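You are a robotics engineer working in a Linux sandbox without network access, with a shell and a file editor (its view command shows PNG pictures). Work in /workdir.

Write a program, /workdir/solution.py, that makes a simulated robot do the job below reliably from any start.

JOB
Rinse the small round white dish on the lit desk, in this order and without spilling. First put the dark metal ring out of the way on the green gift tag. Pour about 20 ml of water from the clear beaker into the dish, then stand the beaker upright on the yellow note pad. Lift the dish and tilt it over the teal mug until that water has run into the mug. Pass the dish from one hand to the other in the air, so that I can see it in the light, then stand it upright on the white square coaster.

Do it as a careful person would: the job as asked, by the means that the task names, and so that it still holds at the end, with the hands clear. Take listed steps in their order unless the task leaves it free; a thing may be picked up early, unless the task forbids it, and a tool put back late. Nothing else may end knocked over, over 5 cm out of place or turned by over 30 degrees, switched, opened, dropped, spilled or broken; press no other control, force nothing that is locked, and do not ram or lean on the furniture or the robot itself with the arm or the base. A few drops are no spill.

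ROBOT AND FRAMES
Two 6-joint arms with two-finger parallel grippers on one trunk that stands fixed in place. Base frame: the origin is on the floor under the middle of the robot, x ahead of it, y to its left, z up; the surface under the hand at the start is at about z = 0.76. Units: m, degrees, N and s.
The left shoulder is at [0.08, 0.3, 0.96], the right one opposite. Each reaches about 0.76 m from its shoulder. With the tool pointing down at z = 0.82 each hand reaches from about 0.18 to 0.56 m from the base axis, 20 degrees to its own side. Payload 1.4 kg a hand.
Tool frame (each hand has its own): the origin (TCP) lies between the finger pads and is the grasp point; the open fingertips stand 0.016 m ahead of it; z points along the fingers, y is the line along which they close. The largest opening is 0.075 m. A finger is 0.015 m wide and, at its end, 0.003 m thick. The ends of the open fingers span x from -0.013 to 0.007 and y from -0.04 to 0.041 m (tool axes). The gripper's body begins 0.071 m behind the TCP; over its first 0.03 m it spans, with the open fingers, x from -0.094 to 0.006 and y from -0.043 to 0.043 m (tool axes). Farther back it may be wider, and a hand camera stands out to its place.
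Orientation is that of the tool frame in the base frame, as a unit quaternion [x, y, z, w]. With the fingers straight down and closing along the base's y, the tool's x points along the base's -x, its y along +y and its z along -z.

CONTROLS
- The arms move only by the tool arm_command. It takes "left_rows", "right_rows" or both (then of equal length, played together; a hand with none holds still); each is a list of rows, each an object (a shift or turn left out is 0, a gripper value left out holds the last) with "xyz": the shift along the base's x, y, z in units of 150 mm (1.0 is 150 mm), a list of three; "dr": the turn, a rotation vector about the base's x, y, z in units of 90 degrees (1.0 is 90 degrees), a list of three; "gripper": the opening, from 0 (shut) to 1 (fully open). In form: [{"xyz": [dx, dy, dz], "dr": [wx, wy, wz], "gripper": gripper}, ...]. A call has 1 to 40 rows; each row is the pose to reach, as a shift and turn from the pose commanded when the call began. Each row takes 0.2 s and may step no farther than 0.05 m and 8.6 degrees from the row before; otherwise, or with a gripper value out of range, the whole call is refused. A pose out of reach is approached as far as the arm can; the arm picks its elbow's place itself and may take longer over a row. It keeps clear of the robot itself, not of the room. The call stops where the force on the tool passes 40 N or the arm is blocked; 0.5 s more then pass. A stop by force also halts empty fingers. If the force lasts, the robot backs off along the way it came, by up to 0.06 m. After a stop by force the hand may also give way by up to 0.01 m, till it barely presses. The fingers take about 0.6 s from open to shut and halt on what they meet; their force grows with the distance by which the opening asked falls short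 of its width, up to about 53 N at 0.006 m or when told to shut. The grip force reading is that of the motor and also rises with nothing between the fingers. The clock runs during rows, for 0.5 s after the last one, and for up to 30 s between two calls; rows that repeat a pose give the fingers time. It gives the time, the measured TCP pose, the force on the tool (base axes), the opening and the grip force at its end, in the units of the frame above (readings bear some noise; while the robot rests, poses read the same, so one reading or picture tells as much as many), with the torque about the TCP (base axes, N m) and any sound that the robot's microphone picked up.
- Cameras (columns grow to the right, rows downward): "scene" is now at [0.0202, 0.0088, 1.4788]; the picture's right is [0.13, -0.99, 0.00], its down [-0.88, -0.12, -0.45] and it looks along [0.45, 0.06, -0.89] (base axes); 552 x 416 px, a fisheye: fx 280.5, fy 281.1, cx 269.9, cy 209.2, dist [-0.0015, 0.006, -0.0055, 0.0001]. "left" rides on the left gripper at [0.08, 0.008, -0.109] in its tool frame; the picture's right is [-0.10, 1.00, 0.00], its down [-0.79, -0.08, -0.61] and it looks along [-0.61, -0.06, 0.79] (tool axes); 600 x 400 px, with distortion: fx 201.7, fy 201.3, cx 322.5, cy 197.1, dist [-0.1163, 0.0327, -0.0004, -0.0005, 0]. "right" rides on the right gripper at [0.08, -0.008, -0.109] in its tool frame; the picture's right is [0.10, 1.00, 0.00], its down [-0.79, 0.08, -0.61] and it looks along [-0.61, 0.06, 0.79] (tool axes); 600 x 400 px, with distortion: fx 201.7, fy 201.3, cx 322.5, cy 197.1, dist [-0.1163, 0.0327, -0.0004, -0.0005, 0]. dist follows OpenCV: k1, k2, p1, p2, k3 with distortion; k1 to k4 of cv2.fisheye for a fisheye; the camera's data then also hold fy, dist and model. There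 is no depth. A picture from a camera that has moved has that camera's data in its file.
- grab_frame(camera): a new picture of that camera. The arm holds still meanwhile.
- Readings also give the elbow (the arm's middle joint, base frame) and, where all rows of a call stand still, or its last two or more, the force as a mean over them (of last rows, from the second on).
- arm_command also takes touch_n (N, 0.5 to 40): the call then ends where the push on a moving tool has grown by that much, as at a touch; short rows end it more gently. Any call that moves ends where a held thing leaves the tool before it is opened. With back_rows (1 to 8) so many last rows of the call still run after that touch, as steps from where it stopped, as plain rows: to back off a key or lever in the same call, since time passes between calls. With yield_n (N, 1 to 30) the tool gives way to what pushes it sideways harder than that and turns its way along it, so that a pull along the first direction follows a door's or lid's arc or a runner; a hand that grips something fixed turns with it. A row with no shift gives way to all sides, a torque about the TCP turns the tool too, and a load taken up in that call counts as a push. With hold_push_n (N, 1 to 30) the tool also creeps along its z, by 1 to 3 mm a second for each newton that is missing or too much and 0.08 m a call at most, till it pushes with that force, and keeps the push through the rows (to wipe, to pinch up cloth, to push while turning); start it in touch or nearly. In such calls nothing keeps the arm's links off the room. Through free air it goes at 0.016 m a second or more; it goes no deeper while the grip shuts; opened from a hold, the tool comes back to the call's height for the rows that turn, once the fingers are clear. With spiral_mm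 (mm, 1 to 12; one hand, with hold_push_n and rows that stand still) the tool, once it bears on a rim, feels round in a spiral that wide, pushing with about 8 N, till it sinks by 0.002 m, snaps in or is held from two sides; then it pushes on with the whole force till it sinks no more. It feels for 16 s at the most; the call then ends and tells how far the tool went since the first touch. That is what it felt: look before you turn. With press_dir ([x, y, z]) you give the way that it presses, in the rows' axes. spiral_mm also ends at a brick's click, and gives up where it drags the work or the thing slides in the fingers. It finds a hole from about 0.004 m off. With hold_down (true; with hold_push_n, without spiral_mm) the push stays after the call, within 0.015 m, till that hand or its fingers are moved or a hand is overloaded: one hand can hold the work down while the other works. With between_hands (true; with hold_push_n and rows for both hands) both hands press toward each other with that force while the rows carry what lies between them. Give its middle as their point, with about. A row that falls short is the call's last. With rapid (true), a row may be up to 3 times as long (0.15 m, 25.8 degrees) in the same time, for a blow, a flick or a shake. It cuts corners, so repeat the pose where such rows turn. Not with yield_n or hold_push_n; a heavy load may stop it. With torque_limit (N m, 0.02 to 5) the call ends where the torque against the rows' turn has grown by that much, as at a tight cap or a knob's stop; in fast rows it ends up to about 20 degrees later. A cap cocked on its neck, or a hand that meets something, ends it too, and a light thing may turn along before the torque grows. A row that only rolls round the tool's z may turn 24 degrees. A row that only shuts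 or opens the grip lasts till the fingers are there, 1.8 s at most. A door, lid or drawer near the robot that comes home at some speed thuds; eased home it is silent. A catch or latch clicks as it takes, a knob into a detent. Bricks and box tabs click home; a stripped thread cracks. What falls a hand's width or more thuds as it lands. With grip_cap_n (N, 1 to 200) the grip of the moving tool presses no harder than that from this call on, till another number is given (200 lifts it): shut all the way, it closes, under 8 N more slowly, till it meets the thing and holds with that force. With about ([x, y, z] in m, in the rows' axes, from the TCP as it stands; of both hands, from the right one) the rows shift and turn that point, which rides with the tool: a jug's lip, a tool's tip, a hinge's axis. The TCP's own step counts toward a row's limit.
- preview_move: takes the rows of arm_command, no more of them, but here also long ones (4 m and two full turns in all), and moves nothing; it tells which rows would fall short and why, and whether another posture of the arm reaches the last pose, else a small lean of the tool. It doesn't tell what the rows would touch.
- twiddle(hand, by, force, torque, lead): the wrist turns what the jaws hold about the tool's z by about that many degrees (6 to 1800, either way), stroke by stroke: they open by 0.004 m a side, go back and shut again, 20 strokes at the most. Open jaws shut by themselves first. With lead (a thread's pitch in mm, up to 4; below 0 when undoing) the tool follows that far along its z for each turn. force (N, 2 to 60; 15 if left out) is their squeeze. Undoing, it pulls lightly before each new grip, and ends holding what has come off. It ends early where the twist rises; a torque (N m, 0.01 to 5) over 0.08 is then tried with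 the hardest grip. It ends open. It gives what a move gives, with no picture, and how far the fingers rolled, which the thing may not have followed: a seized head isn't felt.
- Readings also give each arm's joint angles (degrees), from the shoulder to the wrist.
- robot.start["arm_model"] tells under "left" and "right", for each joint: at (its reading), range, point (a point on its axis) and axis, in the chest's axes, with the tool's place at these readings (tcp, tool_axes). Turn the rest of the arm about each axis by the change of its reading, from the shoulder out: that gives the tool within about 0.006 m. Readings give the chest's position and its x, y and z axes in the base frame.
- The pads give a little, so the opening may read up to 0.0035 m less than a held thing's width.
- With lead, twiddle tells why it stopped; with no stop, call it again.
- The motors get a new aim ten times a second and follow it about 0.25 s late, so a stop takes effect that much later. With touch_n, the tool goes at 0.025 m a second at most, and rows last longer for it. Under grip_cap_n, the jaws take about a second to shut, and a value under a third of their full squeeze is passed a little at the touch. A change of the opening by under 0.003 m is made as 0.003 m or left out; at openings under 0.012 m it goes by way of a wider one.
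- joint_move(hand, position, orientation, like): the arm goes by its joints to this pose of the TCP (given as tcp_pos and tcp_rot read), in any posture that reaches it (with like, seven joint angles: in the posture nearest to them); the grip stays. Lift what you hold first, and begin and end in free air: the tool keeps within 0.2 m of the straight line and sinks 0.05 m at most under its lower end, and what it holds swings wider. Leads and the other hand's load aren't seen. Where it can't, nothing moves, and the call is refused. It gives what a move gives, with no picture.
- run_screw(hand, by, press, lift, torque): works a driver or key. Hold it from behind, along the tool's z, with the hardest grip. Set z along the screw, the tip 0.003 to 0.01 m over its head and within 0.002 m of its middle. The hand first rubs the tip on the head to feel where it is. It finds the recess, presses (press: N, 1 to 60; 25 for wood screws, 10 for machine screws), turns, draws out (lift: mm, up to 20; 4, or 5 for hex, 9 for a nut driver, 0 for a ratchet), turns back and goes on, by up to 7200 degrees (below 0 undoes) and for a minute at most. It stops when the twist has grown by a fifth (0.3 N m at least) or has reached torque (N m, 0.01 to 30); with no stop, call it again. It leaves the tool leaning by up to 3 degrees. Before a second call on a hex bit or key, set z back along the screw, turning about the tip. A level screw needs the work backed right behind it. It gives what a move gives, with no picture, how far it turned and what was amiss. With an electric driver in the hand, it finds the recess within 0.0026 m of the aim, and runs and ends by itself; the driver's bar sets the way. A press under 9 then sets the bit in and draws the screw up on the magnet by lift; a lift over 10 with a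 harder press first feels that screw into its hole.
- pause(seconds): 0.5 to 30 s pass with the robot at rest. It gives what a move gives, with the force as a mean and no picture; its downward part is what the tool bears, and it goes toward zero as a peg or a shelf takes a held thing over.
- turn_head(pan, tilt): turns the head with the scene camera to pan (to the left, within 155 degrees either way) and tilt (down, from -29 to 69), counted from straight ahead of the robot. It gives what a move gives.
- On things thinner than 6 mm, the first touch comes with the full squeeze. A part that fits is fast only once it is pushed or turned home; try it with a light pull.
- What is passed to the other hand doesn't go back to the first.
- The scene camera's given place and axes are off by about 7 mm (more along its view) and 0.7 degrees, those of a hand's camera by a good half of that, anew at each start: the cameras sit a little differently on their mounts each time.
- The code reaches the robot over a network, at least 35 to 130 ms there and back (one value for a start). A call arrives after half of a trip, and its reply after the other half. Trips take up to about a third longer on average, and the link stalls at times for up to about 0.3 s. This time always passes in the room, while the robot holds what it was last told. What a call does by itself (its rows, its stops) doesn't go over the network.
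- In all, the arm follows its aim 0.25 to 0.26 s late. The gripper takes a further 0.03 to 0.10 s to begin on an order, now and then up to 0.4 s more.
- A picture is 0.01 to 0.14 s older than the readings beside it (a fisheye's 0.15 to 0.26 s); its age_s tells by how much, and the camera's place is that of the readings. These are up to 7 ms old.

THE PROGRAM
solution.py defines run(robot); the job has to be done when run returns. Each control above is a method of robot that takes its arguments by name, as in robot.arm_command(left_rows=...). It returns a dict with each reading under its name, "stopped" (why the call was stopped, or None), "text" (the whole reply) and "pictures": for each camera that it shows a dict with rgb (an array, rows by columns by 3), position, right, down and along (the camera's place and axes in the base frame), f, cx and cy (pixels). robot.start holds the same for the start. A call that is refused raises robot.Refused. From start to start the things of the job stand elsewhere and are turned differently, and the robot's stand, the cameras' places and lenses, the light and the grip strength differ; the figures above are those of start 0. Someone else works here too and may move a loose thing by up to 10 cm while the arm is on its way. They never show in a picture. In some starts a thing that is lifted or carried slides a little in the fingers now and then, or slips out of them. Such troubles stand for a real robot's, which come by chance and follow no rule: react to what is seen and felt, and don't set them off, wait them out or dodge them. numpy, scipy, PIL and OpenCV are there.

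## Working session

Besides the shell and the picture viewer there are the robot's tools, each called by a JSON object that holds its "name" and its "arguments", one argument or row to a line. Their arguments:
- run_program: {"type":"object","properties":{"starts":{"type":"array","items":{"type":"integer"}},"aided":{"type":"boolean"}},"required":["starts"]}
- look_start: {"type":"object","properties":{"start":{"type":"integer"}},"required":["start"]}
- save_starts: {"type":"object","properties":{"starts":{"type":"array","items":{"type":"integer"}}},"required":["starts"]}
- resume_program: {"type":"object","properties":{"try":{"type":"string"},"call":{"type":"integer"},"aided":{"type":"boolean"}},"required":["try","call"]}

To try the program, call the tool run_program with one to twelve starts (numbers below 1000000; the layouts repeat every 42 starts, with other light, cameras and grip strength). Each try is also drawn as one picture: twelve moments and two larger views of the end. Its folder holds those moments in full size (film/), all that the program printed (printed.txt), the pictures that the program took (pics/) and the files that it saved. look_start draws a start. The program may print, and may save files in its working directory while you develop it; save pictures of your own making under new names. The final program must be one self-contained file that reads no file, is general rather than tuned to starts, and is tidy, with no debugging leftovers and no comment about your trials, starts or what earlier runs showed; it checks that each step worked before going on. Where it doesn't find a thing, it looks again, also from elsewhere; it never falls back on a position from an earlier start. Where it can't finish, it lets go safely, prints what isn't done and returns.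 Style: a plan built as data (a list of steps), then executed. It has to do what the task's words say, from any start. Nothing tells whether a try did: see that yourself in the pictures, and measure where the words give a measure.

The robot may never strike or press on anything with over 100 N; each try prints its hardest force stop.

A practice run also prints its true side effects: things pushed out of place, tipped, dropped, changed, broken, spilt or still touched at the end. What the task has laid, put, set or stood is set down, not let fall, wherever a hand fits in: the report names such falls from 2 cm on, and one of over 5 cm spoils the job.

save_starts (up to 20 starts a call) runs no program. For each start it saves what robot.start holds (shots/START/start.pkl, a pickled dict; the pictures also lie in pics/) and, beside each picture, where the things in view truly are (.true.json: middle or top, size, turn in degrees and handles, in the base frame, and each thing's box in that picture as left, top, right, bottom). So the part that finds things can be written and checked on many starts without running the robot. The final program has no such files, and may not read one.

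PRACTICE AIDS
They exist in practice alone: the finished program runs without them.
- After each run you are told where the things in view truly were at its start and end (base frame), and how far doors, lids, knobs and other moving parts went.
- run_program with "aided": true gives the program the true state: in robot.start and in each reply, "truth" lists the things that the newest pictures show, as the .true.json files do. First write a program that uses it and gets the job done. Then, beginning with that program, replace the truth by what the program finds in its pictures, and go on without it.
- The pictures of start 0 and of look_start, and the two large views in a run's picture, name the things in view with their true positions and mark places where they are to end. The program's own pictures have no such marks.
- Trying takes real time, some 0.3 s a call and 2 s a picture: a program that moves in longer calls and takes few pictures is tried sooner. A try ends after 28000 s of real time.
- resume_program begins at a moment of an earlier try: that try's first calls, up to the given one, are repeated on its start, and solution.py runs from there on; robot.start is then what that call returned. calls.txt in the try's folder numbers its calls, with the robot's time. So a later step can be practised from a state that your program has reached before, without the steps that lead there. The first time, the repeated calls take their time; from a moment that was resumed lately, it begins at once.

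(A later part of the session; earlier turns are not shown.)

```bash
cd /workdir && cat src/p6*.py
```

```text
# ----------------------------------------------------------------------------
# Where the hands truly are: a Kalman filter over the arms' errors and the things' places
# ----------------------------------------------------------------------------

ARM_ERRORS = (  # usual value and spread
    ((0,) * 6, (0.5, 0.5, 0.5, 1.6, 1.3, 3.2)),  # zero of each joint
    ((0, 0.06, 0.1, 0.3, 0, 0), (0.01, 0.05, 0.1, 0.3, 0.6, 0.6)),  # give of each joint per N m
    ((0,) * 6, (0.6,) * 6),  # gain of each joint
    ((-0.2, -1.2), (0.3, 0.4)),  # lean of the shoulder
    ((0, 0, -0.003), (0.009, 0.008, 0.003)),  # shift of the shoulder
    ((0,) * 6, (0.001,) * 3 + (0.4,) * 3),  # pose of the tool on the wrist
    ((0,) * 6, (0.0014, 0.0014, 0.0011, 0.2, 0.2, 0.22)),  # what holds near one posture only
)
USUAL, SPREAD = (np.concatenate(part) for part in zip(*ARM_ERRORS))
THINGS = ("mug", "dish", "beaker", "ring", "pad", "tag", "coaster")


def error_terms(hand, q, nearness):
    """For rows of joint angles: how each of ARM_ERRORS shifts and turns the tool (rows, 6, errors)."""
    T, points, axes = arm_frames(hand, q)
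    R, tcp, ones = T[:, :3, :3], T[:, None, :3, 3], np.ones((len(T), 1, 1))

    def swings(lines, through):
        return np.concatenate([np.radians(np.cross(lines, tcp - through)), lines], -1).transpose(0, 2, 1)

    masses = ((0.75, points[:, 2], 1), (0.6, points[:, 3], 2), (0.5, points[:, 4], 3), (0.76, tcp[:, 0] + R @ vec(-0.034, 0, -0.1), 5))
    torque = sum((np.cross(at[:, None] - points, -9.81 * mass * UP) * axes).sum(-1) * (np.arange(6) <= last) for mass, at, last in masses)
    J = swings(axes, points)
    on_wrist = np.block([[R, 0 * R], [0 * R, R]])
    return np.concatenate([J, J * torque[:, None], J * np.radians(q - vec(40, 30, 100, 20, 90, 0))[:, None],
                           swings(ones * np.eye(3)[:2], points[:, :1]), ones * np.eye(6)[:, :3], on_wrist,
                           np.reshape(nearness, (-1, 1, 1)) * ones * np.eye(6)], -1)


def displaced(poses, errors):
    return pose(poses[:, :3, 3] + errors[:, :3], turn(errors[:, 3:]) @ poses[:, :3, :3])


class Belief:
    def __init__(self):
        n = len(USUAL)
        self.part = {hand: slice(i * n, (i + 1) * n) for i, hand in enumerate(HANDS)}
        self.part.update({name: slice(2 * n + 2 * i, 2 * n + 2 * i + 2) for i, name in enumerate(THINGS)})
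        self.mean = np.r_[USUAL, USUAL, np.zeros(2 * len(THINGS))]
        self.covariance = np.diag(np.r_[SPREAD, SPREAD, np.ones(2 * len(THINGS))] ** 2)
        self.last_seen = {hand: np.zeros(6) for hand in HANDS}

    def nearness(self, hand, q):
        return np.exp(-np.sum(((q - self.last_seen[hand]) / 45) ** 2, axis=-1))

    def terms(self, hand, read):
        """The error of the tool at these read poses, as a linear map of the mean."""
        q = np.clip(joints_for(hand, read)[0], JOINT_LOW, JOINT_HIGH)
        terms = np.zeros((len(q), 6, len(self.mean)))
        terms[:, :, self.part[hand]] = error_terms(hand, q, self.nearness(hand, q))
        return terms

    def as_true(self, hand, read):
        return displaced(read, self.terms(hand, read) @ self.mean)

    def as_read(self, hand, true):
        read = true
        for _ in range(2):
            read = displaced(true, -self.terms(hand, read) @ self.mean)
        return read

    def fade(self, indices, keep, spread):
        self.mean[indices] *= keep
        self.covariance[indices] *= keep
        self.covariance[:, indices] *= keep
        self.covariance[indices, indices] += np.diag((1 - keep ** 2) * spread ** 2)

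    def arrive(self, hand, read):
        """Before a look: forgets what held only near the posture of the last one."""
        q, end = joints_for(hand, read)[0][0], self.part[hand].stop
        self.fade(slice(end - 6, end), 0.9 * self.nearness(hand, q), SPREAD[-6:])
        self.last_seen[hand] = q

    def put(self, name, place, spread):
        self.fade(self.part[name], 0.0, np.full(2, spread))
        self.mean[self.part[name]] = place[:2]

    def learn(self, rows, surprise, noise, gate=np.inf):
        """Takes in a measurement, unless it is more than `gate` spreads off what was expected."""
        doubt = rows @ self.covariance @ rows.T + noise
        if surprise @ np.linalg.solve(doubt, surprise) > gate ** 2:
            return False
        gain = self.covariance @ rows.T @ np.linalg.inv(doubt)
        self.mean += gain @ surprise
        self.covariance -= gain @ doubt @ gain.T
        return True


# ----------------------------------------------------------------------------
# Moving a hand and looking with it
# ----------------------------------------------------------------------------

FRICTION_LAG = vec(0.13, 0.58, 0.34, 0.24, 0.24, 0.24)  # degrees by which each joint trails its command
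JOINT_GIVE = vec(0.72, 0.72, 0.72, 2.9, 2.9, 2.9)  # degrees per N m
MASS = {"ring": 0.02, "beaker": 0.29, "dish": 0.07}
HELD_GAP = {"ring": (0.028, 0.039), "beaker": (0.062, 0.073), "dish": (0.0005, 0.011)}
BRISK, CAREFUL, SLOW = (0.036, 7.0), (0.018, 4.5), (0.007, 2.5)  # m and degrees a row


class Setback(Exception):
    """Something is not as the step expects it."""


def paced(path, pace):
    """Poses along the path, one a row, with a gentle start and stop."""
    steps = [max(np.linalg.norm(shift) / pace[0], np.linalg.norm(rotation) / pace[1], 1e-6)
             for shift, rotation in map(difference, path[:-1], path[1:])]
    marks = np.r_[0, np.cumsum(steps)]
    count = int(np.ceil(marks[-1])) + 3
    speeds = np.minimum(np.minimum(np.arange(count) + 1, count - np.arange(count)) / 4, 1)
    places = np.interp(np.cumsum(speeds) / speeds.sum() * marks[-1], marks, np.arange(len(path)))
    legs = np.minimum(places.astype(int), len(path) - 2)
    return np.array([between(path[i], path[i + 1], place - i) for i, place in zip(legs, places)])


class Hand:
    def __init__(self, job, name):
        self.job, self.name = job, name
        self.command, self.bias = self.read, np.zeros(6)
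        self.way, self.lead, self.borne = np.zeros(6), np.zeros(6), 0.0
        self.load, self.near = None, None
        self.given_mount = inverse(self.read) @ View(job.robot.start["pictures"][name]).pose
        self.mount = self.given_mount

    def reading(self, what):
        return self.job.readings[f"{self.name}_{what}"]

    @property
    def read(self):
        return pose(self.reading("tcp_pos"), Rotation.from_quat(self.reading("tcp_rot")).as_matrix())

    @property
    def pose(self):
        return self.job.belief.as_true(self.name, self.read[None])[0]

    @property
    def gap(self):
        return float(self.reading("finger_gap"))

    @property
    def held(self):
        """The pose of what the hand holds."""
        return self.pose @ self.load[1]

    def joints(self, poses):
        return joints_for(self.name, self.job.belief.as_read(self.name, np.reshape(poses, (-1, 4, 4))))

    def balls(self):
        in_tool = hand_balls(self.name, self.gap)
        if self.load:
            in_tool = np.vstack([in_tool, load_balls(*self.load)])
        middles, radii = arm_balls(self.name, joints_for(self.name, self.pose)[0], in_tool)
        return middles[0], radii

    def send(self, commands, gap=None, **options):
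        """Plays commanded poses as rows, cutting steps that are too long."""
        poses, last = [], self.command
        for T in commands:
            shift, rotation = difference(last, T)
            parts = int(max(np.linalg.norm(shift) / 0.048, np.linalg.norm(rotation) / 8.3)) + 1
            poses += [between(last, T, (k + 1) / parts) for k in range(parts)]
            last = T
        grip = {} if gap is None else {"gripper": float(np.clip(gap / WIDEST, 0, 1))}
        for begin in range(0, len(poses), 40):
            batch = poses[begin:begin + 40]
            rows = [{"xyz": (shift / 0.15).tolist(), "dr": (rotation / 90).tolist(), **grip}
                    for shift, rotation in (difference(self.command, T) for T in batch)]
            stopped = self.job.call("arm_command", **{f"{self.name}_rows": rows}, **options)["stopped"]
            self.command = batch[-1]
            if stopped or np.linalg.norm(difference(self.command, self.read)[0]) > 0.04:
                self.command, self.bias = self.read, np.zeros(6)
                raise Setback(f"the {self.name} arm was stopped: {stopped or 'it fell short'}")

    def droop(self, q):
        """Degrees by which the joints would give under each kg of the load, for rows of joint angles."""
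        if not self.load:
            return np.zeros_like(q)
        T, points, axes = arm_frames(self.name, q)
        middle = T[:, :3] @ self.load[1] @ vec(0, 0, 0.4 * ROUND[self.load[0]][2], 1)
        return JOINT_GIVE * (np.cross(middle[:, None] - points, -9.81 * UP) * axes).sum(-1)

    def drive(self, poses, learn=0.6, bearing=True, **options):
        """Goes through true poses, leading each joint by as much as friction and load hold it back."""
        wanted = np.clip(self.joints(poses)[0], JOINT_LOW + 1, JOINT_HIGH - 1)
        wanted = np.vstack([wanted, wanted[-1]])
        mass = MASS[self.load[0]] if self.load and bearing else 0.0
        start = at = joints_for(self.name, self.read)[0][0]
        commands = []
        for q, droop in zip(wanted, self.droop(wanted)):
            moves = np.abs(q - at) > 0.1
            self.way, at = np.where(moves, np.sign(q - at), self.way), np.where(moves, q, at)
            self.lead += 0.6 * (self.way * FRICTION_LAG - self.lead)
            self.borne += 0.5 * (mass - self.borne)
            commands.append(q + self.bias + self.lead - self.borne * droop)
        self.send(arm_frames(self.name, np.clip(commands, JOINT_LOW + 0.2, JOINT_HIGH - 0.2))[0], **options)
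        short = wanted[-1] - joints_for(self.name, self.read)[0][0]
        self.bias = np.clip(self.bias + learn * short * (at != start), -1.5, 1.5)
        note("drive", self.name, self.job.readings["clock"], "to", poses[-1][:3, 3], "off", *show_off(self.pose, poses[-1]), "bias", self.bias.round(2), "gap", self.gap)  # DEV

    def follow(self, path, pace, **options):
        self.drive(paced([self.pose, *path], pace), **options)

    def line(self, goal, pace=CAREFUL, **options):
        self.follow([goal], pace, **options)

    def settle(self, goal, within=0.0016, tries=2, learn=0.6):
        for _ in range(tries):
            shift, rotation = difference(self.pose, goal)
            if np.linalg.norm(shift) < within and np.linalg.norm(rotation) < 0.8:
                return
            self.line(goal, SLOW, learn=learn)

    def go(self, goal, pace=BRISK, gap=None, level=False, **near):
        """Finds a free way to the goal and takes it."""
        width = self.gap if gap is None else max(gap, self.gap)
        path, free = find_path(self.job.room_now(), self.name, self.pose, goal, width, self.load, level, **near)
        note("path", self.name, "free %.3f" % free)  # DEV
        if path is None:
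            raise Setback(f"the {self.name} hand has no free way")
        self.follow(path, pace, gap=gap)

    def grip(self, gap, rows=2, **options):
        self.send([self.command] * rows, gap, **options)
        note("grip", self.name, gap, "->", self.gap, self.reading("finger_force"), self.pose[:3, 3], self.reading("force"))  # DEV

    def snapshot(self):
        """A picture, with the tool's read pose when it was taken."""
        view = self.job.picture(self.name)
        return view, view.pose @ inverse(self.given_mount)

    def calibrate(self, views):
        """Finds how the camera sits on the hand, from the open fingers in its pictures."""
        views = [view.copy() for view in views]
        for view in views:
            view.pose = self.given_mount
        outlines = finger_outlines(self.name, self.gap)
        shifts = grid(*[span(0.0135, 0.0015)] * 3)
        scores = sum(search_outline(view, outlines, np.eye(4), shifts) for view in views)
        fingers, fit, _ = fit_outline(views, lambda eye: outlines, pose(shifts[scores.argmax()]), [0.004] * 3 + [0.3] * 3)
        self.mount = inverse(fingers) @ self.given_mount
        note("mount", self.name, (fingers[:3, 3] * 1000).round(1), rotvec_of(fingers[:3, :3]).round(2), "fit %.2f" % fit)  # DEV
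        return fit

    def aimed(self, view, read):
        view.pose = self.job.belief.as_true(self.name, read[None])[0] @ self.mount
        return view

    def look(self, snapshot=None):
        """Takes a picture and learns from the furniture's edges how the hand is truly turned."""
        belief = self.job.belief
        view, self.seen_from = snapshot or self.snapshot()
        belief.arrive(self.name, self.seen_from)
        tool = self.aimed(view, self.seen_from).pose @ inverse(self.mount)
        view.hide_balls(*self.job.other(self).balls())
        if self.load:
            self.check_load(view.copy())
        hide_hand(view, tool, self.name, self.gap)
        bare = unhidden(view, self.job.room_now(), None)
        for name, T in self.job.room.things.items():
            if name in FLAT:
                bare.hide(carry(T, 1.2 * solid_points(name)))
        if self.load:
            bare.hide(carry(tool @ self.load[1], solid_points(self.load[0])), 6)
        rows = belief.terms(self.name, self.seen_from)[0, 3:]
        doubt = max(np.sqrt(np.diag(rows @ belief.covariance @ rows.T).max()), 0.6)
        R, covariance = bare.room_turn(1.5 * doubt)
        took = belief.learn(rows, rotvec_of(R), 3 * covariance + 0.08 ** 2 * np.eye(3), gate=5)
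        note("look", self.name, "turn", rotvec_of(R).round(2), "sd", np.sqrt(np.diag(covariance)).round(2), "doubt %.1f" % doubt, took)  # DEV
        self.view = self.aimed(view, self.seen_from)

    def check_load(self, view):
        """Makes sure that the thing is still held, and learns how it lies between the fingers."""
        name, in_tool = self.load
        view.pose = self.mount
        hide_hand(view, pose(), self.name, self.gap, fingers=name != "beaker")
        found, score = find_in_hand(view, name, in_tool)
        keep(self.name + "_held", view, [(name, in_tool, (255, 255, 0)), (name, found)], self)  # DEV
        note("held", self.name, name, "score %.2f" % score, "moved", *show_off(found, in_tool), "gap", self.gap)  # DEV
        if not self.grips(name):
            raise Setback(f"the {name} has left the {self.name} hand")
        self.load = name, found

    def grips(self, name):
        low, high = HELD_GAP[name]
        return low <= self.gap <= high

    def find(self, name, expected, reach):
        """Looks for a thing near the expected pose in the last picture. Gives its pose, a score and the covariance."""
        view = unhidden(self.view, self.job.room_now(), name, expected[:3, 3])
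        if self.load:
            view.hide(carry(view.pose @ inverse(self.mount) @ self.load[1], solid_points(self.load[0])))
        shifts = grid(span(reach, 0.0015), span(reach, 0.0015), span(0.004, 0.004))
        doubt = (0.008, 0.008, 0.008, 0, 0, 3 * (name in FLAT))
        found, score, covariance = find_thing(view, name, expected, shifts, (-4, 0, 4) if name in FLAT else (0,), doubt)
        keep(self.name + "_" + name, view, [(name, expected, (255, 255, 0)), (name, found)], self)  # DEV
        note("spot", self.name, name, "score %.2f" % score, "off", ((found[:3, 3] - expected[:3, 3]) * 1000).round(1), "sd", None if covariance is None else (np.sqrt(np.diag(covariance)[:3]) * 1000).round(1))  # DEV
        return found, score, covariance

    def spot(self, name, reach=0.021):
        """Finds a thing near its known place in the last picture, and learns from where it shows."""
        belief, room, view = self.job.belief, self.job.room_now(), self.view
        expected = room.things[name]
        found, score, covariance = self.find(name, expected, reach)
        if score < SEEN_WELL:
            return False
        terms = belief.terms(self.name, self.seen_from)[0]
        lever = found[:3, 3] - (view.pose @ inverse(self.mount))[:3, 3]
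        rows = -terms[:3] - np.radians(np.cross(terms[3:].T, lever)).T
        rows[:2, belief.part[name]] += np.eye(2)
        sight = found[:3, 3] - view.eye
        noise = 3 * covariance[:3, :3] + 0.012 ** 2 * np.outer(sight, sight) + 0.0004 ** 2 * np.eye(3)
        if not belief.learn(rows, found[:3, 3] - expected[:3, 3], noise, gate=4):
            note("moved", name)  # DEV
            belief.put(name, expected[:3, 3], 0.03)
            belief.learn(rows, found[:3, 3] - expected[:3, 3], noise)
        room.things[name][:3, :3] = found[:3, :3]
        self.aimed(self.view, self.seen_from)
        return True
```

```bash
cd /workdir && cat src/p8*.py
```

```text
# ----------------------------------------------------------------------------
# Choosing grips. A grip is the tool's pose in the frame of the thing, for a hand heading along x.
# ----------------------------------------------------------------------------

OPENING = {"ring": 0.045, "beaker": WIDEST, "dish": 0.02}
FINGERTIP = vec(0.006, 0, 0.016)
DISH_SLOPE = 55.6
EMPTYING_TILT = 88


def strain(hand, room, poses, gap, load=None, **near):
    """How tight each row of poses is for the arm's reach and for the room round it (inf: it won't do)."""
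    poses = np.reshape(poses, (len(poses), -1, 4, 4))
    cost = np.full(len(poses), np.inf)
    rough = np.flatnonzero(joints_for(hand.name, poses)[1].reshape(len(poses), -1).min(1) > -10)
    for rows in np.array_split(rough, len(rough) * poses.shape[1] // 1500 + 1):
        if len(rows):
            slack = hand.joints(poses[rows])[1].reshape(len(rows), -1).min(1)
            free = room.clearance(hand.name, joints_for(hand.name, poses[rows])[0], gap, load, **near).reshape(len(rows), -1).min(1)
            cost[rows] = np.where((slack > 0.5) & (free > 0.001), 6 * np.exp(-np.abs(slack) / 4) + 10 * np.exp(-np.abs(free) / 0.007), np.inf)
    return cost


def least(costs, what):
    if not np.isfinite(costs).any():
        raise Setback(f"there is no room to {what}")
    return int(np.argmin(costs))


def facing(hand, place):
    return heading_of(place - shoulder(hand.name))


def ring_grip(pitch):
    R = tool_axes(0, pitch)
    return pose(vec(-0.002, 0, 0.008) - R @ FINGERTIP, R)


def beaker_grip(pitch, height):
    return pose(vec(0.002, 0, height), tool_axes(0, pitch))


def dish_grip(slant, flip):
    """A pinch on the wall. `flip` is the side of the camera, and `slant` lowers the hand toward that side."""
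    _, top, height = ROUND["dish"]
    R = tool_axes(0, DISH_SLOPE, 90 * flip) @ about(EY, -slant)
    on_wall = vec(0.0012 - top, 0, height) + 0.007 * tool_axes(0, DISH_SLOPE)[:, 2]
    return pose(on_wall - R @ vec(0.00014 * slant - 0.008, 0, 0.006), R)


def viewpoint(hand, room, target, swing, pitch, roll):
    """A free pose from which the hand's camera has the target in sight."""
    tries = grid(swing + span(20, 10), pitch + span(10, 10), (0.05, 0.09, 0.13), (0.11, 0.14, 0.17, 0.2))
    headings = facing(hand, target) + tries[:, 0]
    poses = pose(target - tries[:, 2:3] * heading_vec(headings) + tries[:, 3:] * UP, tool_axes(headings, tries[:, 1], roll))
    costs = 3 * strain(hand, room, poses, WIDEST) + np.abs(tries - (swing, pitch, 0.05, 0.11)) @ (0.02, 0.02, 4, 6)
    return poses[least(costs, "look")]


def approach_of(name, grasp):
    """The poses on the way in: where the first and the last look are taken, and the grasp."""
    if name == "ring":
        backs = (0.075 * UP - 0.02 * grasp[..., :3, 2], 0.025 * UP)
    elif name == "beaker":
        level = unit(grasp[..., :3, 2] * vec(1, 1, 0))
        backs = (0.02 * UP - 0.085 * level, 0.005 * UP - 0.055 * level)
    else:
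        backs = (0.05 * UP - 0.04 * grasp[..., :3, 2], -0.03 * grasp[..., :3, 2])
    return np.stack([shifted(grasp, back) for back in backs] + [grasp], -3)


def best_pick(hand, room, name, grip):
    """The cost and the heading of the best way to take a thing with this grip."""
    place = room.place(name)
    swings = span(75, 5)
    headings = facing(hand, place) + swings - heading_of(grip[:3, 2])
    poses = approach_of(name, pose(place, about(UP, headings)) @ grip)
    costs = strain(hand, room, poses, OPENING[name], target=(name, "dish") if name == "ring" else (name,), low=True) + (swings / 50) ** 2
    return costs.min(), headings[costs.argmin()]


def spots_on(room, support, name):
    """Places on a flat support where the thing stands wholly on it, and what each costs."""
    width, length, thickness = FLAT[support]
    spare = np.maximum(vec(width, length) / 2 - ROUND[name][0] - 0.003, 0.001)
    offsets = grid(*[np.linspace(-1, 1, 5 if s > 0.01 else 3) * s for s in spare], [0])
    return carry(room.things[support], offsets + thickness * UP), (np.linalg.norm(offsets, axis=1) / 0.016) ** 2


def best_set_down(hand, room, name, in_tool, support):
    """The cost and the thing's pose (from the support's middle) of the best way to stand it there."""
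    places, off_middle = spots_on(room, support, name)
    grip = inverse(in_tool)
    tries = grid(np.arange(len(places)), span(48, 6), (0, 8, 16) if name == "dish" else (0,))
    spots = tries[:, 0].astype(int)
    headings = facing(hand, places[0]) + tries[:, 1]
    edge = ROUND[name][0] * EX
    things = (pose(places[spots], about(UP, headings)) @ pose(-edge, about(EY, -tries[:, 2])) @ pose(edge)
              @ pose(R=about(UP, -heading_of(grip[:3, 2]))))
    poses = np.stack([shifted(things @ grip, rise * UP) for rise in (0, 0.035)], 1)
    costs = off_middle[spots] + (tries[:, 1] / 50) ** 2 + (tries[:, 2] / 7) ** 2
    near = dict(target=(support,), low=True)
    middle = (off_middle[spots] == 0) & (tries[:, 2] == 0)
    costs[middle] += strain(hand, room, poses[middle], OPENING[name], (name, in_tool), **near)
    rest = ~middle & (costs < costs[middle].min())
    costs[~middle & ~rest] = np.inf
    if rest.any():
        costs[rest] += strain(hand, room, poses[rest], OPENING[name], (name, in_tool), **near)
    return costs.min(), shifted(things[costs.argmin()], -room.place(support))


def first(option):
    return option[0]


def best_of(options, what):
    """Of rows that begin with a cost, the rest of the cheapest."""
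    return options[least([first(option) for option in options], what)][1:]


def plan_ring(job):
    room, options = job.room_now().supposing(), []
    for hand, pitch in itertools.product(job.hands, (39, 42, 46, 52)):
        grip = ring_grip(pitch)
        pick, heading = best_pick(hand, room, "ring", grip)
        put, _ = best_set_down(hand, room.supposing(ring=None), "ring", inverse(grip), "tag")
        options.append((pick + put + ((pitch - 48) / 12) ** 2, hand, pose(R=about(UP, heading)) @ grip))
        note("plan ring", hand.name, pitch, "%.2f %.2f" % (pick, put), heading)  # DEV
    return best_of(options, "take the ring to the tag")


def plan_beaker(job):
    room, options = job.room_now().supposing(), []
    lifted = room.supposing(beaker=None)
    for hand, pitch, height in itertools.product(job.hands, (28, 33, 38), (0.055, 0.065)):
        grip = beaker_grip(pitch, height)
        pick, heading = best_pick(hand, room, "beaker", grip)
        if np.isfinite(pick):
            put, _ = best_set_down(hand, lifted, "beaker", inverse(grip), "pad")
            pour = best_pour(hand, lifted, grip)[0]
            cost = pick + put + pour + ((pitch - 28) / 12) ** 2 + 30 * (height - 0.055)
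            options.append((cost, hand, pose(R=about(UP, heading)) @ grip))
            note("plan beaker", hand.name, pitch, height, "%.2f %.2f %.2f" % (pick, put, pour), heading)  # DEV
    return best_of(options, "take the beaker to the dish and the pad")


def plan_dish(job):
    """The hand that lifts the dish has to reach the mug, and the other one the coaster."""
    room, options = job.room_now().supposing(), []
    lifted = room.supposing(dish=None)
    for hand, slant, flip in itertools.product(job.hands, (0, 20, 40), (1, -1)):
        cost, heading = best_pick(hand, room, "dish", dish_grip(slant, flip))
        grip = pose(R=about(UP, heading)) @ dish_grip(slant, flip)
        if "passed" in job.done:
            cost += best_set_down(hand, lifted, "dish", inverse(grip), "coaster")[0] if job.done["passed"] == hand.name else np.inf
        elif "emptied" not in job.done:
            cost += best_emptying(hand, lifted, grip, heading_of(grip[:3, 2]))[0]
        options.append((cost + (slant / 30) ** 2, hand, grip))
        note("plan dish", hand.name, slant, flip, "%.2f" % options[-1][0], heading)  # DEV
    if "passed" not in job.done:
        grips = {hand: last_grips(job.other(hand), lifted) for hand in job.hands}
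        best = (np.inf,)
        for cost, hand, grip in sorted(options, key=first):
            if cost + grips[hand][0][0] < best[0]:
                best = min(best, (cost + best_passing(hand, lifted, grip, grips[hand])[0], hand, grip), key=first)
        options = [best]
    note("plan dish total %.2f" % min(o[0] for o in options))  # DEV
    return best_of(options, "take the dish")


def last_grips(hand, room):
    """The best grips with which a hand may take the dish over, each with the cost of reaching the coaster."""
    options = [(best_set_down(hand, room, "dish", inverse(dish_grip(slant, flip)), "coaster")[0] + (slant / 35) ** 2, dish_grip(slant, flip))
               for slant in (-10, 0, 15, 30, 45) for flip in (1, -1)]
    return sorted(options, key=first)[:4]


def tipped(name, lips, headings, tilts, sides):
    """Poses of a vessel that is tilted toward `headings`, with the rim's point at angle `sides` placed at `lips`."""
    _, top, height = ROUND[name]
    return pose(lips, about(UP, headings) @ about(EY, tilts)) @ pose(-vec(top, 0, height), about(UP, -sides))


def over_dish(dish, heading, side, tilts):
    """Poses of the beaker with its lip over the dish, as low as its wall and its foot allow."""
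    height = ROUND["beaker"][2]
    _, dish_top, dish_height = ROUND["dish"]
    slope = np.radians(np.clip(tilts, 1, 89))
    over_rim = dish_height + 0.011 + np.minimum(dish_top / np.tan(slope), height * np.cos(slope))
    over_desk = 0.013 + height * np.cos(slope)
    lips = dish + np.multiply.outer(np.maximum(over_rim, over_desk), UP) + 0.002 * heading_vec(heading)
    return tipped("beaker", lips, heading, tilts, side)


def over_mug(mug, heading, side, tilts):
    """Poses of the dish with its lip over the mug, as low as its wall allows."""
    wall = ROUND["dish"][2] / np.sin(np.radians(DISH_SLOPE))
    rise = ROUND["mug"][2] + 0.012 + wall * np.sin(np.radians(np.maximum(DISH_SLOPE - np.asarray(tilts), 0)))
    return tipped("dish", mug + np.multiply.outer(rise, UP) + 0.008 * heading_vec(heading), heading, tilts, side)


def best_pour(hand, room, grip):
    """The cost, heading and side of the best way to pour from the beaker. No finger lies under the lip."""
    dish, hand_sign = room.place("dish"), MIRROR[hand.name]
    tries = grid(span(60, 10), (20, 35, 50, 60))
    headings = facing(hand, dish) + hand_sign * (tries[:, 0] - 30 - tries[:, 1])
    sides = heading_of(grip[:3, 2]) - hand_sign * tries[:, 1]
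    poses = np.array([over_dish(dish, h, s, vec(0, 30, 50, 65, 80)) for h, s in zip(headings, sides)]) @ grip
    costs = strain(hand, room, poses, 0.07, ("beaker", inverse(grip)), target=("dish",), low=True)
    costs += (tries[:, 0] / 40) ** 2 + ((tries[:, 1] - 50) / 20) ** 2
    return costs.min(), headings[costs.argmin()], sides[costs.argmin()]


def best_emptying(hand, room, grip, tool_heading):
    """The cost, heading and side of the best way to tip the dish over the mug, away from the fingers."""
    tries = grid(span(90, 15), span(80, 20))
    sides = heading_of(-grip[:3, 3]) + tries[:, 1]
    headings = tool_heading + tries[:, 0] + sides - heading_of(grip[:3, 2])
    poses = np.array([over_mug(room.place("mug"), h, s, vec(0, 30, 55, 75, EMPTYING_TILT)) for h, s in zip(headings, sides)]) @ grip
    costs = strain(hand, room, poses, 0.004, ("dish", inverse(grip)), target=("mug",))
    costs += (tries[:, 0] / 90) ** 2 + (tries[:, 1] / 120) ** 2
    return costs.min(), headings[costs.argmin()], sides[costs.argmin()]


def best_passing(giver, room, held, grips):
    """The cost, the giver's pose and the taker's grip of the best way to pass the dish."""
    taker, room, swings, options = giver.job.other(giver), room.supposing(), span(70, 10), []

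    def from_own_side(hand, grip):
        return pose(R=about(UP, swings - 90 * MIRROR[hand.name] - heading_of(-grip[:3, 3]))) @ grip

    gives = from_own_side(giver, held)
    for depth, rise, tilt in grid((0.07,), (0.11, 0.15), span(20, 20)):
        dish = pose(vec(room.corner[0] + depth, 0, DESK_Z + rise), about(EY, tilt))
        give = strain(giver, room, dish @ gives, 0.004, ("dish", inverse(held))) + (swings / 90) ** 2 + (tilt / 20) ** 2
        for later, grip in grips:
            takes = from_own_side(taker, grip)
            take = strain(taker, room, dish @ approach_of("dish", takes), OPENING["dish"]) + later
            costs = give[:, None] + take + ((swings[:, None] - swings) / 35) ** 2
            options += [(costs[i, k], dish @ gives[i], held @ inverse(gives[i]) @ takes[k]) for i, k in np.argwhere(np.isfinite(costs))]
    best = (np.inf, None, None)
    for cost, held_out, grip in sorted(options, key=first)[:150]:
        if cost < best[0]:
            middles, radii = arm_balls(giver.name, joints_for(giver.name, held_out)[0], hand_balls(giver.name, OPENING["dish"]))
            room.arms = {giver.name: (middles[0], radii)}
            way = held_out @ inverse(held) @ approach_of("dish", grip)
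            best = min(best, (cost + strain(taker, room, way[None], OPENING["dish"])[0], held_out, grip), key=first)
    note("plan passing", giver.name, "%.2f" % best[0])  # DEV
    return best
```

```bash
cd /workdir && cat src/p9*.py src/pa*.py devrun.py devlog.py dv.py ed.py offl.py
```

```text
# ----------------------------------------------------------------------------
# The steps
# ----------------------------------------------------------------------------

PLANNERS = {"ring": plan_ring, "beaker": plan_beaker, "dish": plan_dish}
FIRST_LOOKS = ((0, 72, 0), (20, 50, 55), (-15, 60, -55))  # swing, pitch and roll


def park(hand):
    if np.linalg.norm(difference(hand.pose, parked(hand.name))[0]) > 0.03:
        hand.go(parked(hand.name))


def let_go(hand):
    """Opens the fingers and draws them back the way they came in."""
    name, hand.load, hand.near = hand.near, None, None
    hand.grip(OPENING[name])
    hand.follow(approach_of(name, hand.pose)[1::-1], CAREFUL)


def stand_back(hand):
    """Takes a hand out of the head's view of the desk, with what it holds."""
    if hand.load and not hand.grips(hand.load[0]):
        hand.load = None
    if not hand.load:
        if hand.near:
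            let_go(hand)
        return park(hand)
    grip = inverse(hand.load[1])
    upright = pose(hand.held[:3, 3] + 0.01 * UP, about(UP, heading_of(hand.pose[:3, 2]) - heading_of(grip[:3, 2])))
    hand.line(shifted(upright, max(DESK_Z + 0.05 - upright[2, 3], 0) * UP) @ grip)


def find_everything(job):
    if job.room.corner is None:
        for hand in job.hands:
            hand.follow(leg_poses(hand.name, hand.pose, parked(hand.name), False), BRISK)
    for aim in HEAD_AIMS:
        view = job.aim_head(aim)
        if view is not None:
            job.survey(view)
        if all(name in job.room.things or job.holder(name) for name in THINGS):
            return
    raise Setback("not found: " + ", ".join(name for name in THINGS if name not in job.room.things))


def calibrate(job, name):
    hand = job.hands[HANDS.index(name)]
    snapshots = []
    for swing, pitch, roll in FIRST_LOOKS:
        hand.go(viewpoint(hand, job.room_now(), job.place("dish"), swing * MIRROR[name], pitch, roll), gap=WIDEST)
        snapshots.append(hand.snapshot())
    if hand.calibrate([view for view, _ in snapshots]) < SEEN_WELL:
        raise Setback(f"the {name} camera doesn't show the fingers")
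    for snapshot in snapshots:
        hand.look(snapshot)
        hand.spot("dish", 0.036)
    park(hand)


def sight(hand, name):
    """Looks for a thing with a hand, and makes sure that it is still about where the plan has it."""
    job = hand.job
    before = job.place(name)
    hand.look()
    if name == "ring" and np.linalg.norm((job.place("dish") - before)[:2]) < 0.02:
        hand.spot("dish")
    if not hand.spot(name) or np.linalg.norm(job.place(name) - before) > 0.015:
        raise Setback(f"the {name} is not where it was")


def holding(job, name):
    """The hand that holds the thing, after picking it up if need be."""
    if job.holder(name):
        return job.holder(name)
    job.survey()
    hand, grip = PLANNERS[name](job)
    park(job.other(hand))

    def way_in():
        return approach_of(name, pose(job.place(name)) @ grip)

    hand.go(way_in()[0], gap=OPENING[name])
    sight(hand, name)
    hand.near = name
    hand.line(way_in()[1])
    sight(hand, name)
    hand.settle(way_in()[1], 0.002, 1)
    hand.line(way_in()[2], SLOW, learn=0)
    hand.settle(way_in()[2], 0.002, 1, learn=0)
    hand.grip(0)
    if not hand.grips(name):
        raise Setback(f"the fingers missed the {name}")
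    hand.load = name, inverse(hand.pose) @ pose(job.place(name))
    del job.room.things[name]
    hand.line(shifted(hand.pose, 0.04 * UP), SLOW)
    hand.look()
    return hand


def set_down(job, name, support):
    hand = holding(job, name)
    job.survey()
    cost, thing = best_set_down(hand, job.room_now(), name, hand.load[1], support)
    least([cost], f"stand the {name} on the {support}")
    note("set down", name, "cost %.2f" % cost, thing[:3, 3])  # DEV

    def above(rise):
        return shifted(thing, job.place(support) + rise * UP) @ inverse(hand.load[1])

    hand.go(above(0.04), CAREFUL, level=True)
    sight(hand, support)
    hand.line(above(0.008), SLOW)
    hand.look()
    hand.spot(support)
    hand.settle(above(0.008))
    hand.line(above(-0.002), SLOW, learn=0)
    hand.line(above(-0.002), SLOW, learn=0, bearing=False)
    stood = pose(hand.held[:3, 3] * vec(1, 1, 0) + (job.place(support)[2] + FLAT[support][2]) * UP)
    job.put(name, stood, 0.003)
    let_go(hand)
    hand.look()
    if not hand.spot(name):
        raise Setback(f"the {name} doesn't show on the {support}")
    park(hand)


def pour(job, wanted):
    """Pours in short, quick dips: a slow trickle would cling to the beaker and run down its wall."""
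    hand = holding(job, "beaker")
    job.survey()
    cost, heading, side = best_pour(hand, job.room_now(), inverse(hand.load[1]))
    least([cost], "pour")
    note("pour plan %.2f" % cost, heading - facing(hand, job.place("dish")), heading_of(inverse(hand.load[1])[:3, 2]) - side)  # DEV

    def tilted(tilts):
        return over_dish(job.place("dish"), heading, side, np.asarray(tilts, float)) @ inverse(hand.load[1])

    def gauge():
        views = []
        for tilt, back, rise in ((0, 0.05, 0.04), (10, 0.02, 0.01)):
            hand.go(shifted(tilted(tilt), rise * UP - back * heading_vec(heading)), CAREFUL, level=True)
            sight(hand, "dish")
            views.append((hand.view, hand.pose))
            keep("gauge", hand.view, [], hand)  # DEV
        level, margin = level_of([waterline(view, T @ hand.load[1]) for view, T in views])
        note("LEVEL %.1f margin %.2f ml %.1f" % (level * 1000, margin, millilitres(level)), [np.round(level_of([waterline(view, T @ hand.load[1])]), 4) for view, T in views])  # DEV
        if margin < 0.15:
            raise Setback("the water's level doesn't show")
        return millilitres(level)

    water = gauge()
    full = job.done.setdefault("water at first", water)
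    for _ in range(3):
        missing = wanted - (full - water)
        if missing < 0.18 * wanted:
            return
        brim = brim_tilt(water)
        hand.follow(tilted(np.linspace(10, brim - 6, 9)), CAREFUL)
        hand.look()
        hand.spot("dish")
        hand.settle(tilted(brim - 6), 0.002)
        excess = 8.5 * (missing / 21) ** 0.55
        note("PULSE brim %.1f excess %.1f tilt now %.1f" % (brim, excess, angle_between(hand.held[:3, 2], UP)))  # DEV
        hand.drive(tilted(brim + vec(excess / 2 - 3, excess, excess, excess, excess - 7, excess - 14, -12)), learn=0)
        hand.follow(tilted(np.linspace(brim - 12, 10, 8)), CAREFUL)
        water = gauge()
        note("POURED %.1f" % (full - water))  # DEV
    raise Setback("too little water came out")


def empty_dish(job):
    hand = holding(job, "dish")
    job.survey()
    cost, heading, side = best_emptying(hand, job.room_now(), inverse(hand.load[1]), heading_of(hand.pose[:3, 2]))
    least([cost], "tilt the dish over the mug")
    note("emptying plan %.2f" % cost, heading, side - heading_of(-inverse(hand.load[1])[:3, 3]))  # DEV

    def tilted(tilts):
        return over_mug(job.place("mug"), heading, side, np.asarray(tilts, float)) @ inverse(hand.load[1])

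    hand.go(shifted(tilted(0), 0.02 * UP), CAREFUL, level=True)
    sight(hand, "mug")
    hand.follow(tilted([0, 10, 20]), CAREFUL)
    hand.look()
    hand.spot("mug")
    hand.settle(tilted(20), 0.002)
    hand.follow(tilted(np.linspace(20, EMPTYING_TILT, 15)), CAREFUL)
    job.call("pause", seconds=2)
    hand.look(); hand.spot("mug")  # DEV
    hand.follow(tilted(np.linspace(EMPTYING_TILT, 0, 15)), BRISK)
    hand.look()
    job.done["emptied"] = True


def pass_dish(job):
    giver = holding(job, "dish")
    taker = job.other(giver)
    job.survey()
    room = job.room_now().supposing()
    held_out, grip = best_of([best_passing(giver, room, inverse(giver.load[1]), last_grips(taker, room))], "pass the dish")
    giver.go(held_out, CAREFUL, level=True)
    giver.look()
    giver.settle(held_out, 0.003)
    dish = giver.held

    def way_in():
        return dish @ approach_of("dish", grip)

    taker.go(way_in()[0], gap=OPENING["dish"])
    taker.near = "dish"
    for stop in (1, 2):
        taker.look()
        dish, score, _ = taker.find("dish", dish, 0.018)
        if score < SEEN_WELL:
            raise Setback(f"the {taker.name} camera doesn't show the dish")
        taker.settle(way_in()[stop - 1], 0.004 / stop, stop - 1)
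        taker.line(way_in()[stop], SLOW, learn=0.6 * (stop == 1))
    taker.settle(way_in()[2], 0.002, 1, learn=0)
    taker.grip(0)
    if not taker.grips("dish"):
        raise Setback("the second hand missed the dish")
    taker.load = "dish", inverse(taker.pose) @ dish
    taker.look()
    job.done["passed"] = taker.name
    let_go(giver)
    taker.look()
    park(giver)


# ----------------------------------------------------------------------------
# The plan
# ----------------------------------------------------------------------------

PLAN = [
    ("find the things on the desk", find_everything, ()),
    ("set the left hand right by its camera", calibrate, ("left",)),
    ("set the right hand right by its camera", calibrate, ("right",)),
    ("put the ring on the gift tag", set_down, ("ring", "tag")),
    ("pour 20 ml into the dish", pour, (20,)),
    ("stand the beaker on the note pad", set_down, ("beaker", "pad")),
    ("empty the dish into the mug", empty_dish, ()),
    ("pass the dish to the other hand", pass_dish, ()),
    ("stand the dish on the coaster", set_down, ("dish", "coaster")),
]
ATTEMPTS = 5


def carry_out(job, what, action, arguments):
    """Does a step. After a setback it draws the hands back, looks afresh and tries again."""
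    for attempt in range(ATTEMPTS):
        try:
            if attempt:
                for hand in sorted(job.hands, key=lambda hand: bool(hand.load)):
                    stand_back(hand)
                find_everything(job)
            action(job, *arguments)
            return True
        except (Setback, job.robot.Refused) as setback:
            print(f"{what}: {setback}")
            note("SETBACK", what, setback)  # DEV
    return False
import pickle, traceback, time, numpy as np
import core, devlog
from devlog import note
class Proxy:
    def __init__(s,r,calls=0): s._r=r; s.start=r.start; s.Refused=r.Refused; s.calls=calls
    def __getattr__(s,n):
        f=getattr(s._r,n)
        def g(**k):
            s.calls+=1; r=f(**k)
            if r.get('stopped') or r.get('sound'): note('!!','call',s.calls,n,r.get('stopped'),r.get('sound'),r.get('text','')[:400].replace('\n',' / '))
            return r
        return g
def dump(job,tag):
    r=job.robot; job.robot=None; rd=job.readings; job.readings={k:v for k,v in rd.items() if k!='pictures'}
    vs=[getattr(h,'view',None) for h in job.hands]
    for h in job.hands: h.view=None
    job.calls=r.calls; pickle.dump(job,open('state_%s.pkl'%tag,'wb')); job.robot=r
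    for h,v in zip(job.hands,vs): h.view=v
    note('== state',tag,'after call',r.calls,'real %.0fs'%(time.time()-devlog.D.t0))
def play(robot,state=None,first=0,last=99):
    if state is None: job=core.Job(Proxy(robot))
    else: job=pickle.load(open(state,'rb')); job.robot=Proxy(robot,job.calls)
    for i,st in list(enumerate(core.PLAN))[first:last+1]:
        note('=====',i,st[0])
        try: ok=core.carry_out(job,*st)
        except Exception: note(traceback.format_exc()); print('crash in',st[0]); return
        if not ok: print('gave up',st[0]); return
        dump(job,str(i))
import numpy as np, cv2, pickle, os, time
np.set_printoptions(precision=4,suppress=True,linewidth=220)
class D: f=None; n=0; quiet=False; job=None; t0=time.time()
def note(*a):
    if D.quiet: return
    if D.f is None: D.f=open('log.txt','w')
    print(*a,file=D.f,flush=True)
def show_off(A,B):
    import core
    s,r=core.difference(B,A); return (s*1000).round(1),r.round(1)
def keep(tag,view,items,hand=None,extra=None):
    if D.quiet: return
    import core
    D.n+=1; name='k%03d_%s'%(D.n,tag); im=view.rgb[:,:,::-1].copy(); s=2
    e=cv2.morphologyEx(view.clear,cv2.MORPH_GRADIENT,np.ones((2,2),np.uint8))>0; im[e]=(255,120,0)
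    b=cv2.resize(im,None,fx=s,fy=s,interpolation=cv2.INTER_CUBIC)
    for it in items:
        n,T=it[:2]; col=it[2] if len(it)>2 else (255,0,255)
        for o in (core.outlines_of(n,core.carry(core.inverse(T),view.eye)) if isinstance(n,str) else n):
            for u in o.drawn(view,T)[0]: cv2.circle(b,tuple(int(c) for c in np.clip((u+.5)*s*8,-1e5,1e5)),9,col,-1,cv2.LINE_AA,3)
    if hand is not None: b=b[::-1,::-1]
    cv2.imwrite(name+'.jpg',b,[cv2.IMWRITE_JPEG_QUALITY,90])
    v=view.copy(); v._shades={}; v.log=None
    pickle.dump(dict(view=v.__dict__,items=[i[:2] for i in items if isinstance(i[0],str)],extra=extra,hand=None if hand is None else dict(name=hand.name,pose=hand.pose,mount=hand.mount,gap=hand.gap,load=hand.load,things=dict(hand.job.room.things))),open(name+'.pkl','wb'))
    note('  >',name)
from core import *
import core, pickle, glob, json
from mont import mont
from lay import start, truth
np.set_printoptions(precision=4,suppress=True,linewidth=200)
NAMES={'ring':'napkin ring','dish':'pin dish','beaker':'water beaker','mug':'mug','tag':'gift tag','pad':'note pad','coaster':'blank coaster'}
def tpose(t): return pose([t['centre'][0],t['centre'][1],t['foot_top_z'][0]],turn(UP*t['yaw']))
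def nominal_mount(h):
    s=1 if h=='left' else -1
    A=np.array([[-.0975*s,.9952,0],[0,0,0],[-.609,-.0597*s,.791]]); A[1]=np.cross(A[2],A[0])
    return pose([.08,.008*s,-.1091],Rotation.from_matrix(A.T).as_matrix())
def calib(pics,h,gap=.075):
    vs=[View(p) for p in pics]
    for v in vs: v.pose=nominal_mount(h)
    o=finger_outlines(h,gap); G=grid(*[span(.012,.0015)]*3); sc=sum(search_outline(v,o,np.eye(4),G) for v in vs)
    T,q,_=fit_outline(vs,lambda e:o,pose(G[sc.argmax()]),[.004]*3+[.3]*3); return inverse(T)@nominal_mount(h),q
def show(v,items,s=2,crop=None,gamma=False,mask=False):
    im=v.rgb[:,:,::-1].copy()
    if gamma: im=np.uint8(np.sqrt(im/255)*255)
    if mask: im[v.clear==0]=im[v.clear==0]*[.6,.6,.6]+[70,0,0]
    x0,y0=0,0
    if crop is not None: x0,y0,w,h=[int(c) for c in crop]; x0=min(max(x0,0),im.shape[1]-w); y0=min(max(y0,0),im.shape[0]-h); im=im[y0:y0+h,x0:x0+w]
    b=cv2.resize(im,None,fx=s,fy=s,interpolation=cv2.INTER_CUBIC)
    for it in items:
        n,T=it[:2]; col=it[2] if len(it)>2 else (255,0,255)
        for o in (outlines_of(n,carry(inverse(T),v.eye)) if isinstance(n,str) else n):
            for u in o.drawn(v,T)[0]: cv2.circle(b,tuple(np.int32(np.clip(((u-[x0,y0])+.5)*s*8,-1e5,1e5))),8,col,-1,cv2.LINE_AA,3)
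    return b
def save(ims,cols,labels=None): cv2.imwrite('/workdir/v/m.png',mont(ims,cols,1,labels))
def load(run,n): return pickle.load(open(glob.glob('/workdir/runs/%03d_*/s%02d_*.pkl'%(run,n))[0],'rb'))
def kload(run,n):
    d=pickle.load(open(glob.glob('/workdir/runs/%03d_*/k%03d_*.pkl'%(run,n))[0],'rb')); v=View.__new__(View); v.__dict__.update(d['view']); v.log=np.log(v.rgb.astype(np.float32)+12); d['view']=v; return d
def zoom(v,c,w,h,s,flip=True,stretch=None,items=()):
    im=show(v,items,s,(c[0]-w//2,c[1]-h//2,w,h))
    if stretch: lo,hi=stretch; im=np.uint8(np.clip((im.astype(float)-lo)*255/(hi-lo),0,255))
    return im[::-1,::-1].copy() if flip else im
def sub(f,a,b,n=1):
    f='/workdir/src/'+[x for x in __import__('os').listdir('/workdir/src') if x.startswith(f)][0]
    s=open(f).read(); assert s.count(a)==n,(f,a,s.count(a)); open(f,'w').write(s.replace(a,b))
def cut(f,a,b,new):
    f='/workdir/src/'+[x for x in __import__('os').listdir('/workdir/src') if x.startswith(f)][0]
    s=open(f).read(); assert s.count(a)==1,(f,a,s.count(a)); i=s.index(a); j=len(s) if b is None else s.index(b,i+1); open(f,'w').write(s[:i]+new+s[j:])
from dv import *
import devlog, time
from types import SimpleNamespace as NS
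def mock(i,rng=None):
    s=start(i); T=truth(i); job=Job(NS(start=s)); D=tpose(T['pin dish'])[:3,3]; job.room.corner=D-[.073,.228,.76]; job.room.corner[2]=0
    job.readings=dict(s)
    for h in job.hands: setpose(job,h,parked(h.name))
    for n in THINGS:
        P=tpose(T[NAMES[n]])
        if n=='mug': P[:3,3]=carry(P,[-.019,0,0]); job.room.handle=T['mug']['yaw']
        if n in ROUND: P=pose(P[:3,3])
        job.put(n,P,.002)
    return job
def setpose(job,h,P):
    P=job.belief.as_read(h.name,P[None])[0]; job.readings[h.name+'_tcp_pos']=P[:3,3]; job.readings[h.name+'_tcp_rot']=Rotation.from_matrix(P[:3,:3]).as_quat()
if __name__=='__main__':
  for i in range(30):
    job=mock(i); L=[]; core.note=lambda *a:L.append(a); t=time.time(); out='%2d'%i
    for pl,n,sup in((plan_ring,'ring','tag'),(plan_beaker,'beaker','pad')):
        try:
            h,g=pl(job); c,th=best_set_down(h,job.room_now().supposing(**{n:None}),n,inverse(g),sup); g0=pose(R=about(UP,-heading_of(g[:3,2])))@g
            out+=' | %s %-5s pitch %2.0f z %.3f head %4.0f pick %.2f put %.2f off %4.1f head %4.0f'%(n,h.name,-np.degrees(np.arcsin(g[2,2])),g[2,3],heading_of(g[:3,2]),best_pick(h,job.room,n,g0)[0],c,np.hypot(*th[:2,3])*1000,heading_of((th@g)[:3,2]))
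            job.put(n,pose(job.place(sup)+th[:3,3]),.002)
        except Setback as e: out+=' | '+str(e)
    print(out,'%.1fs'%(time.time()-t))
```

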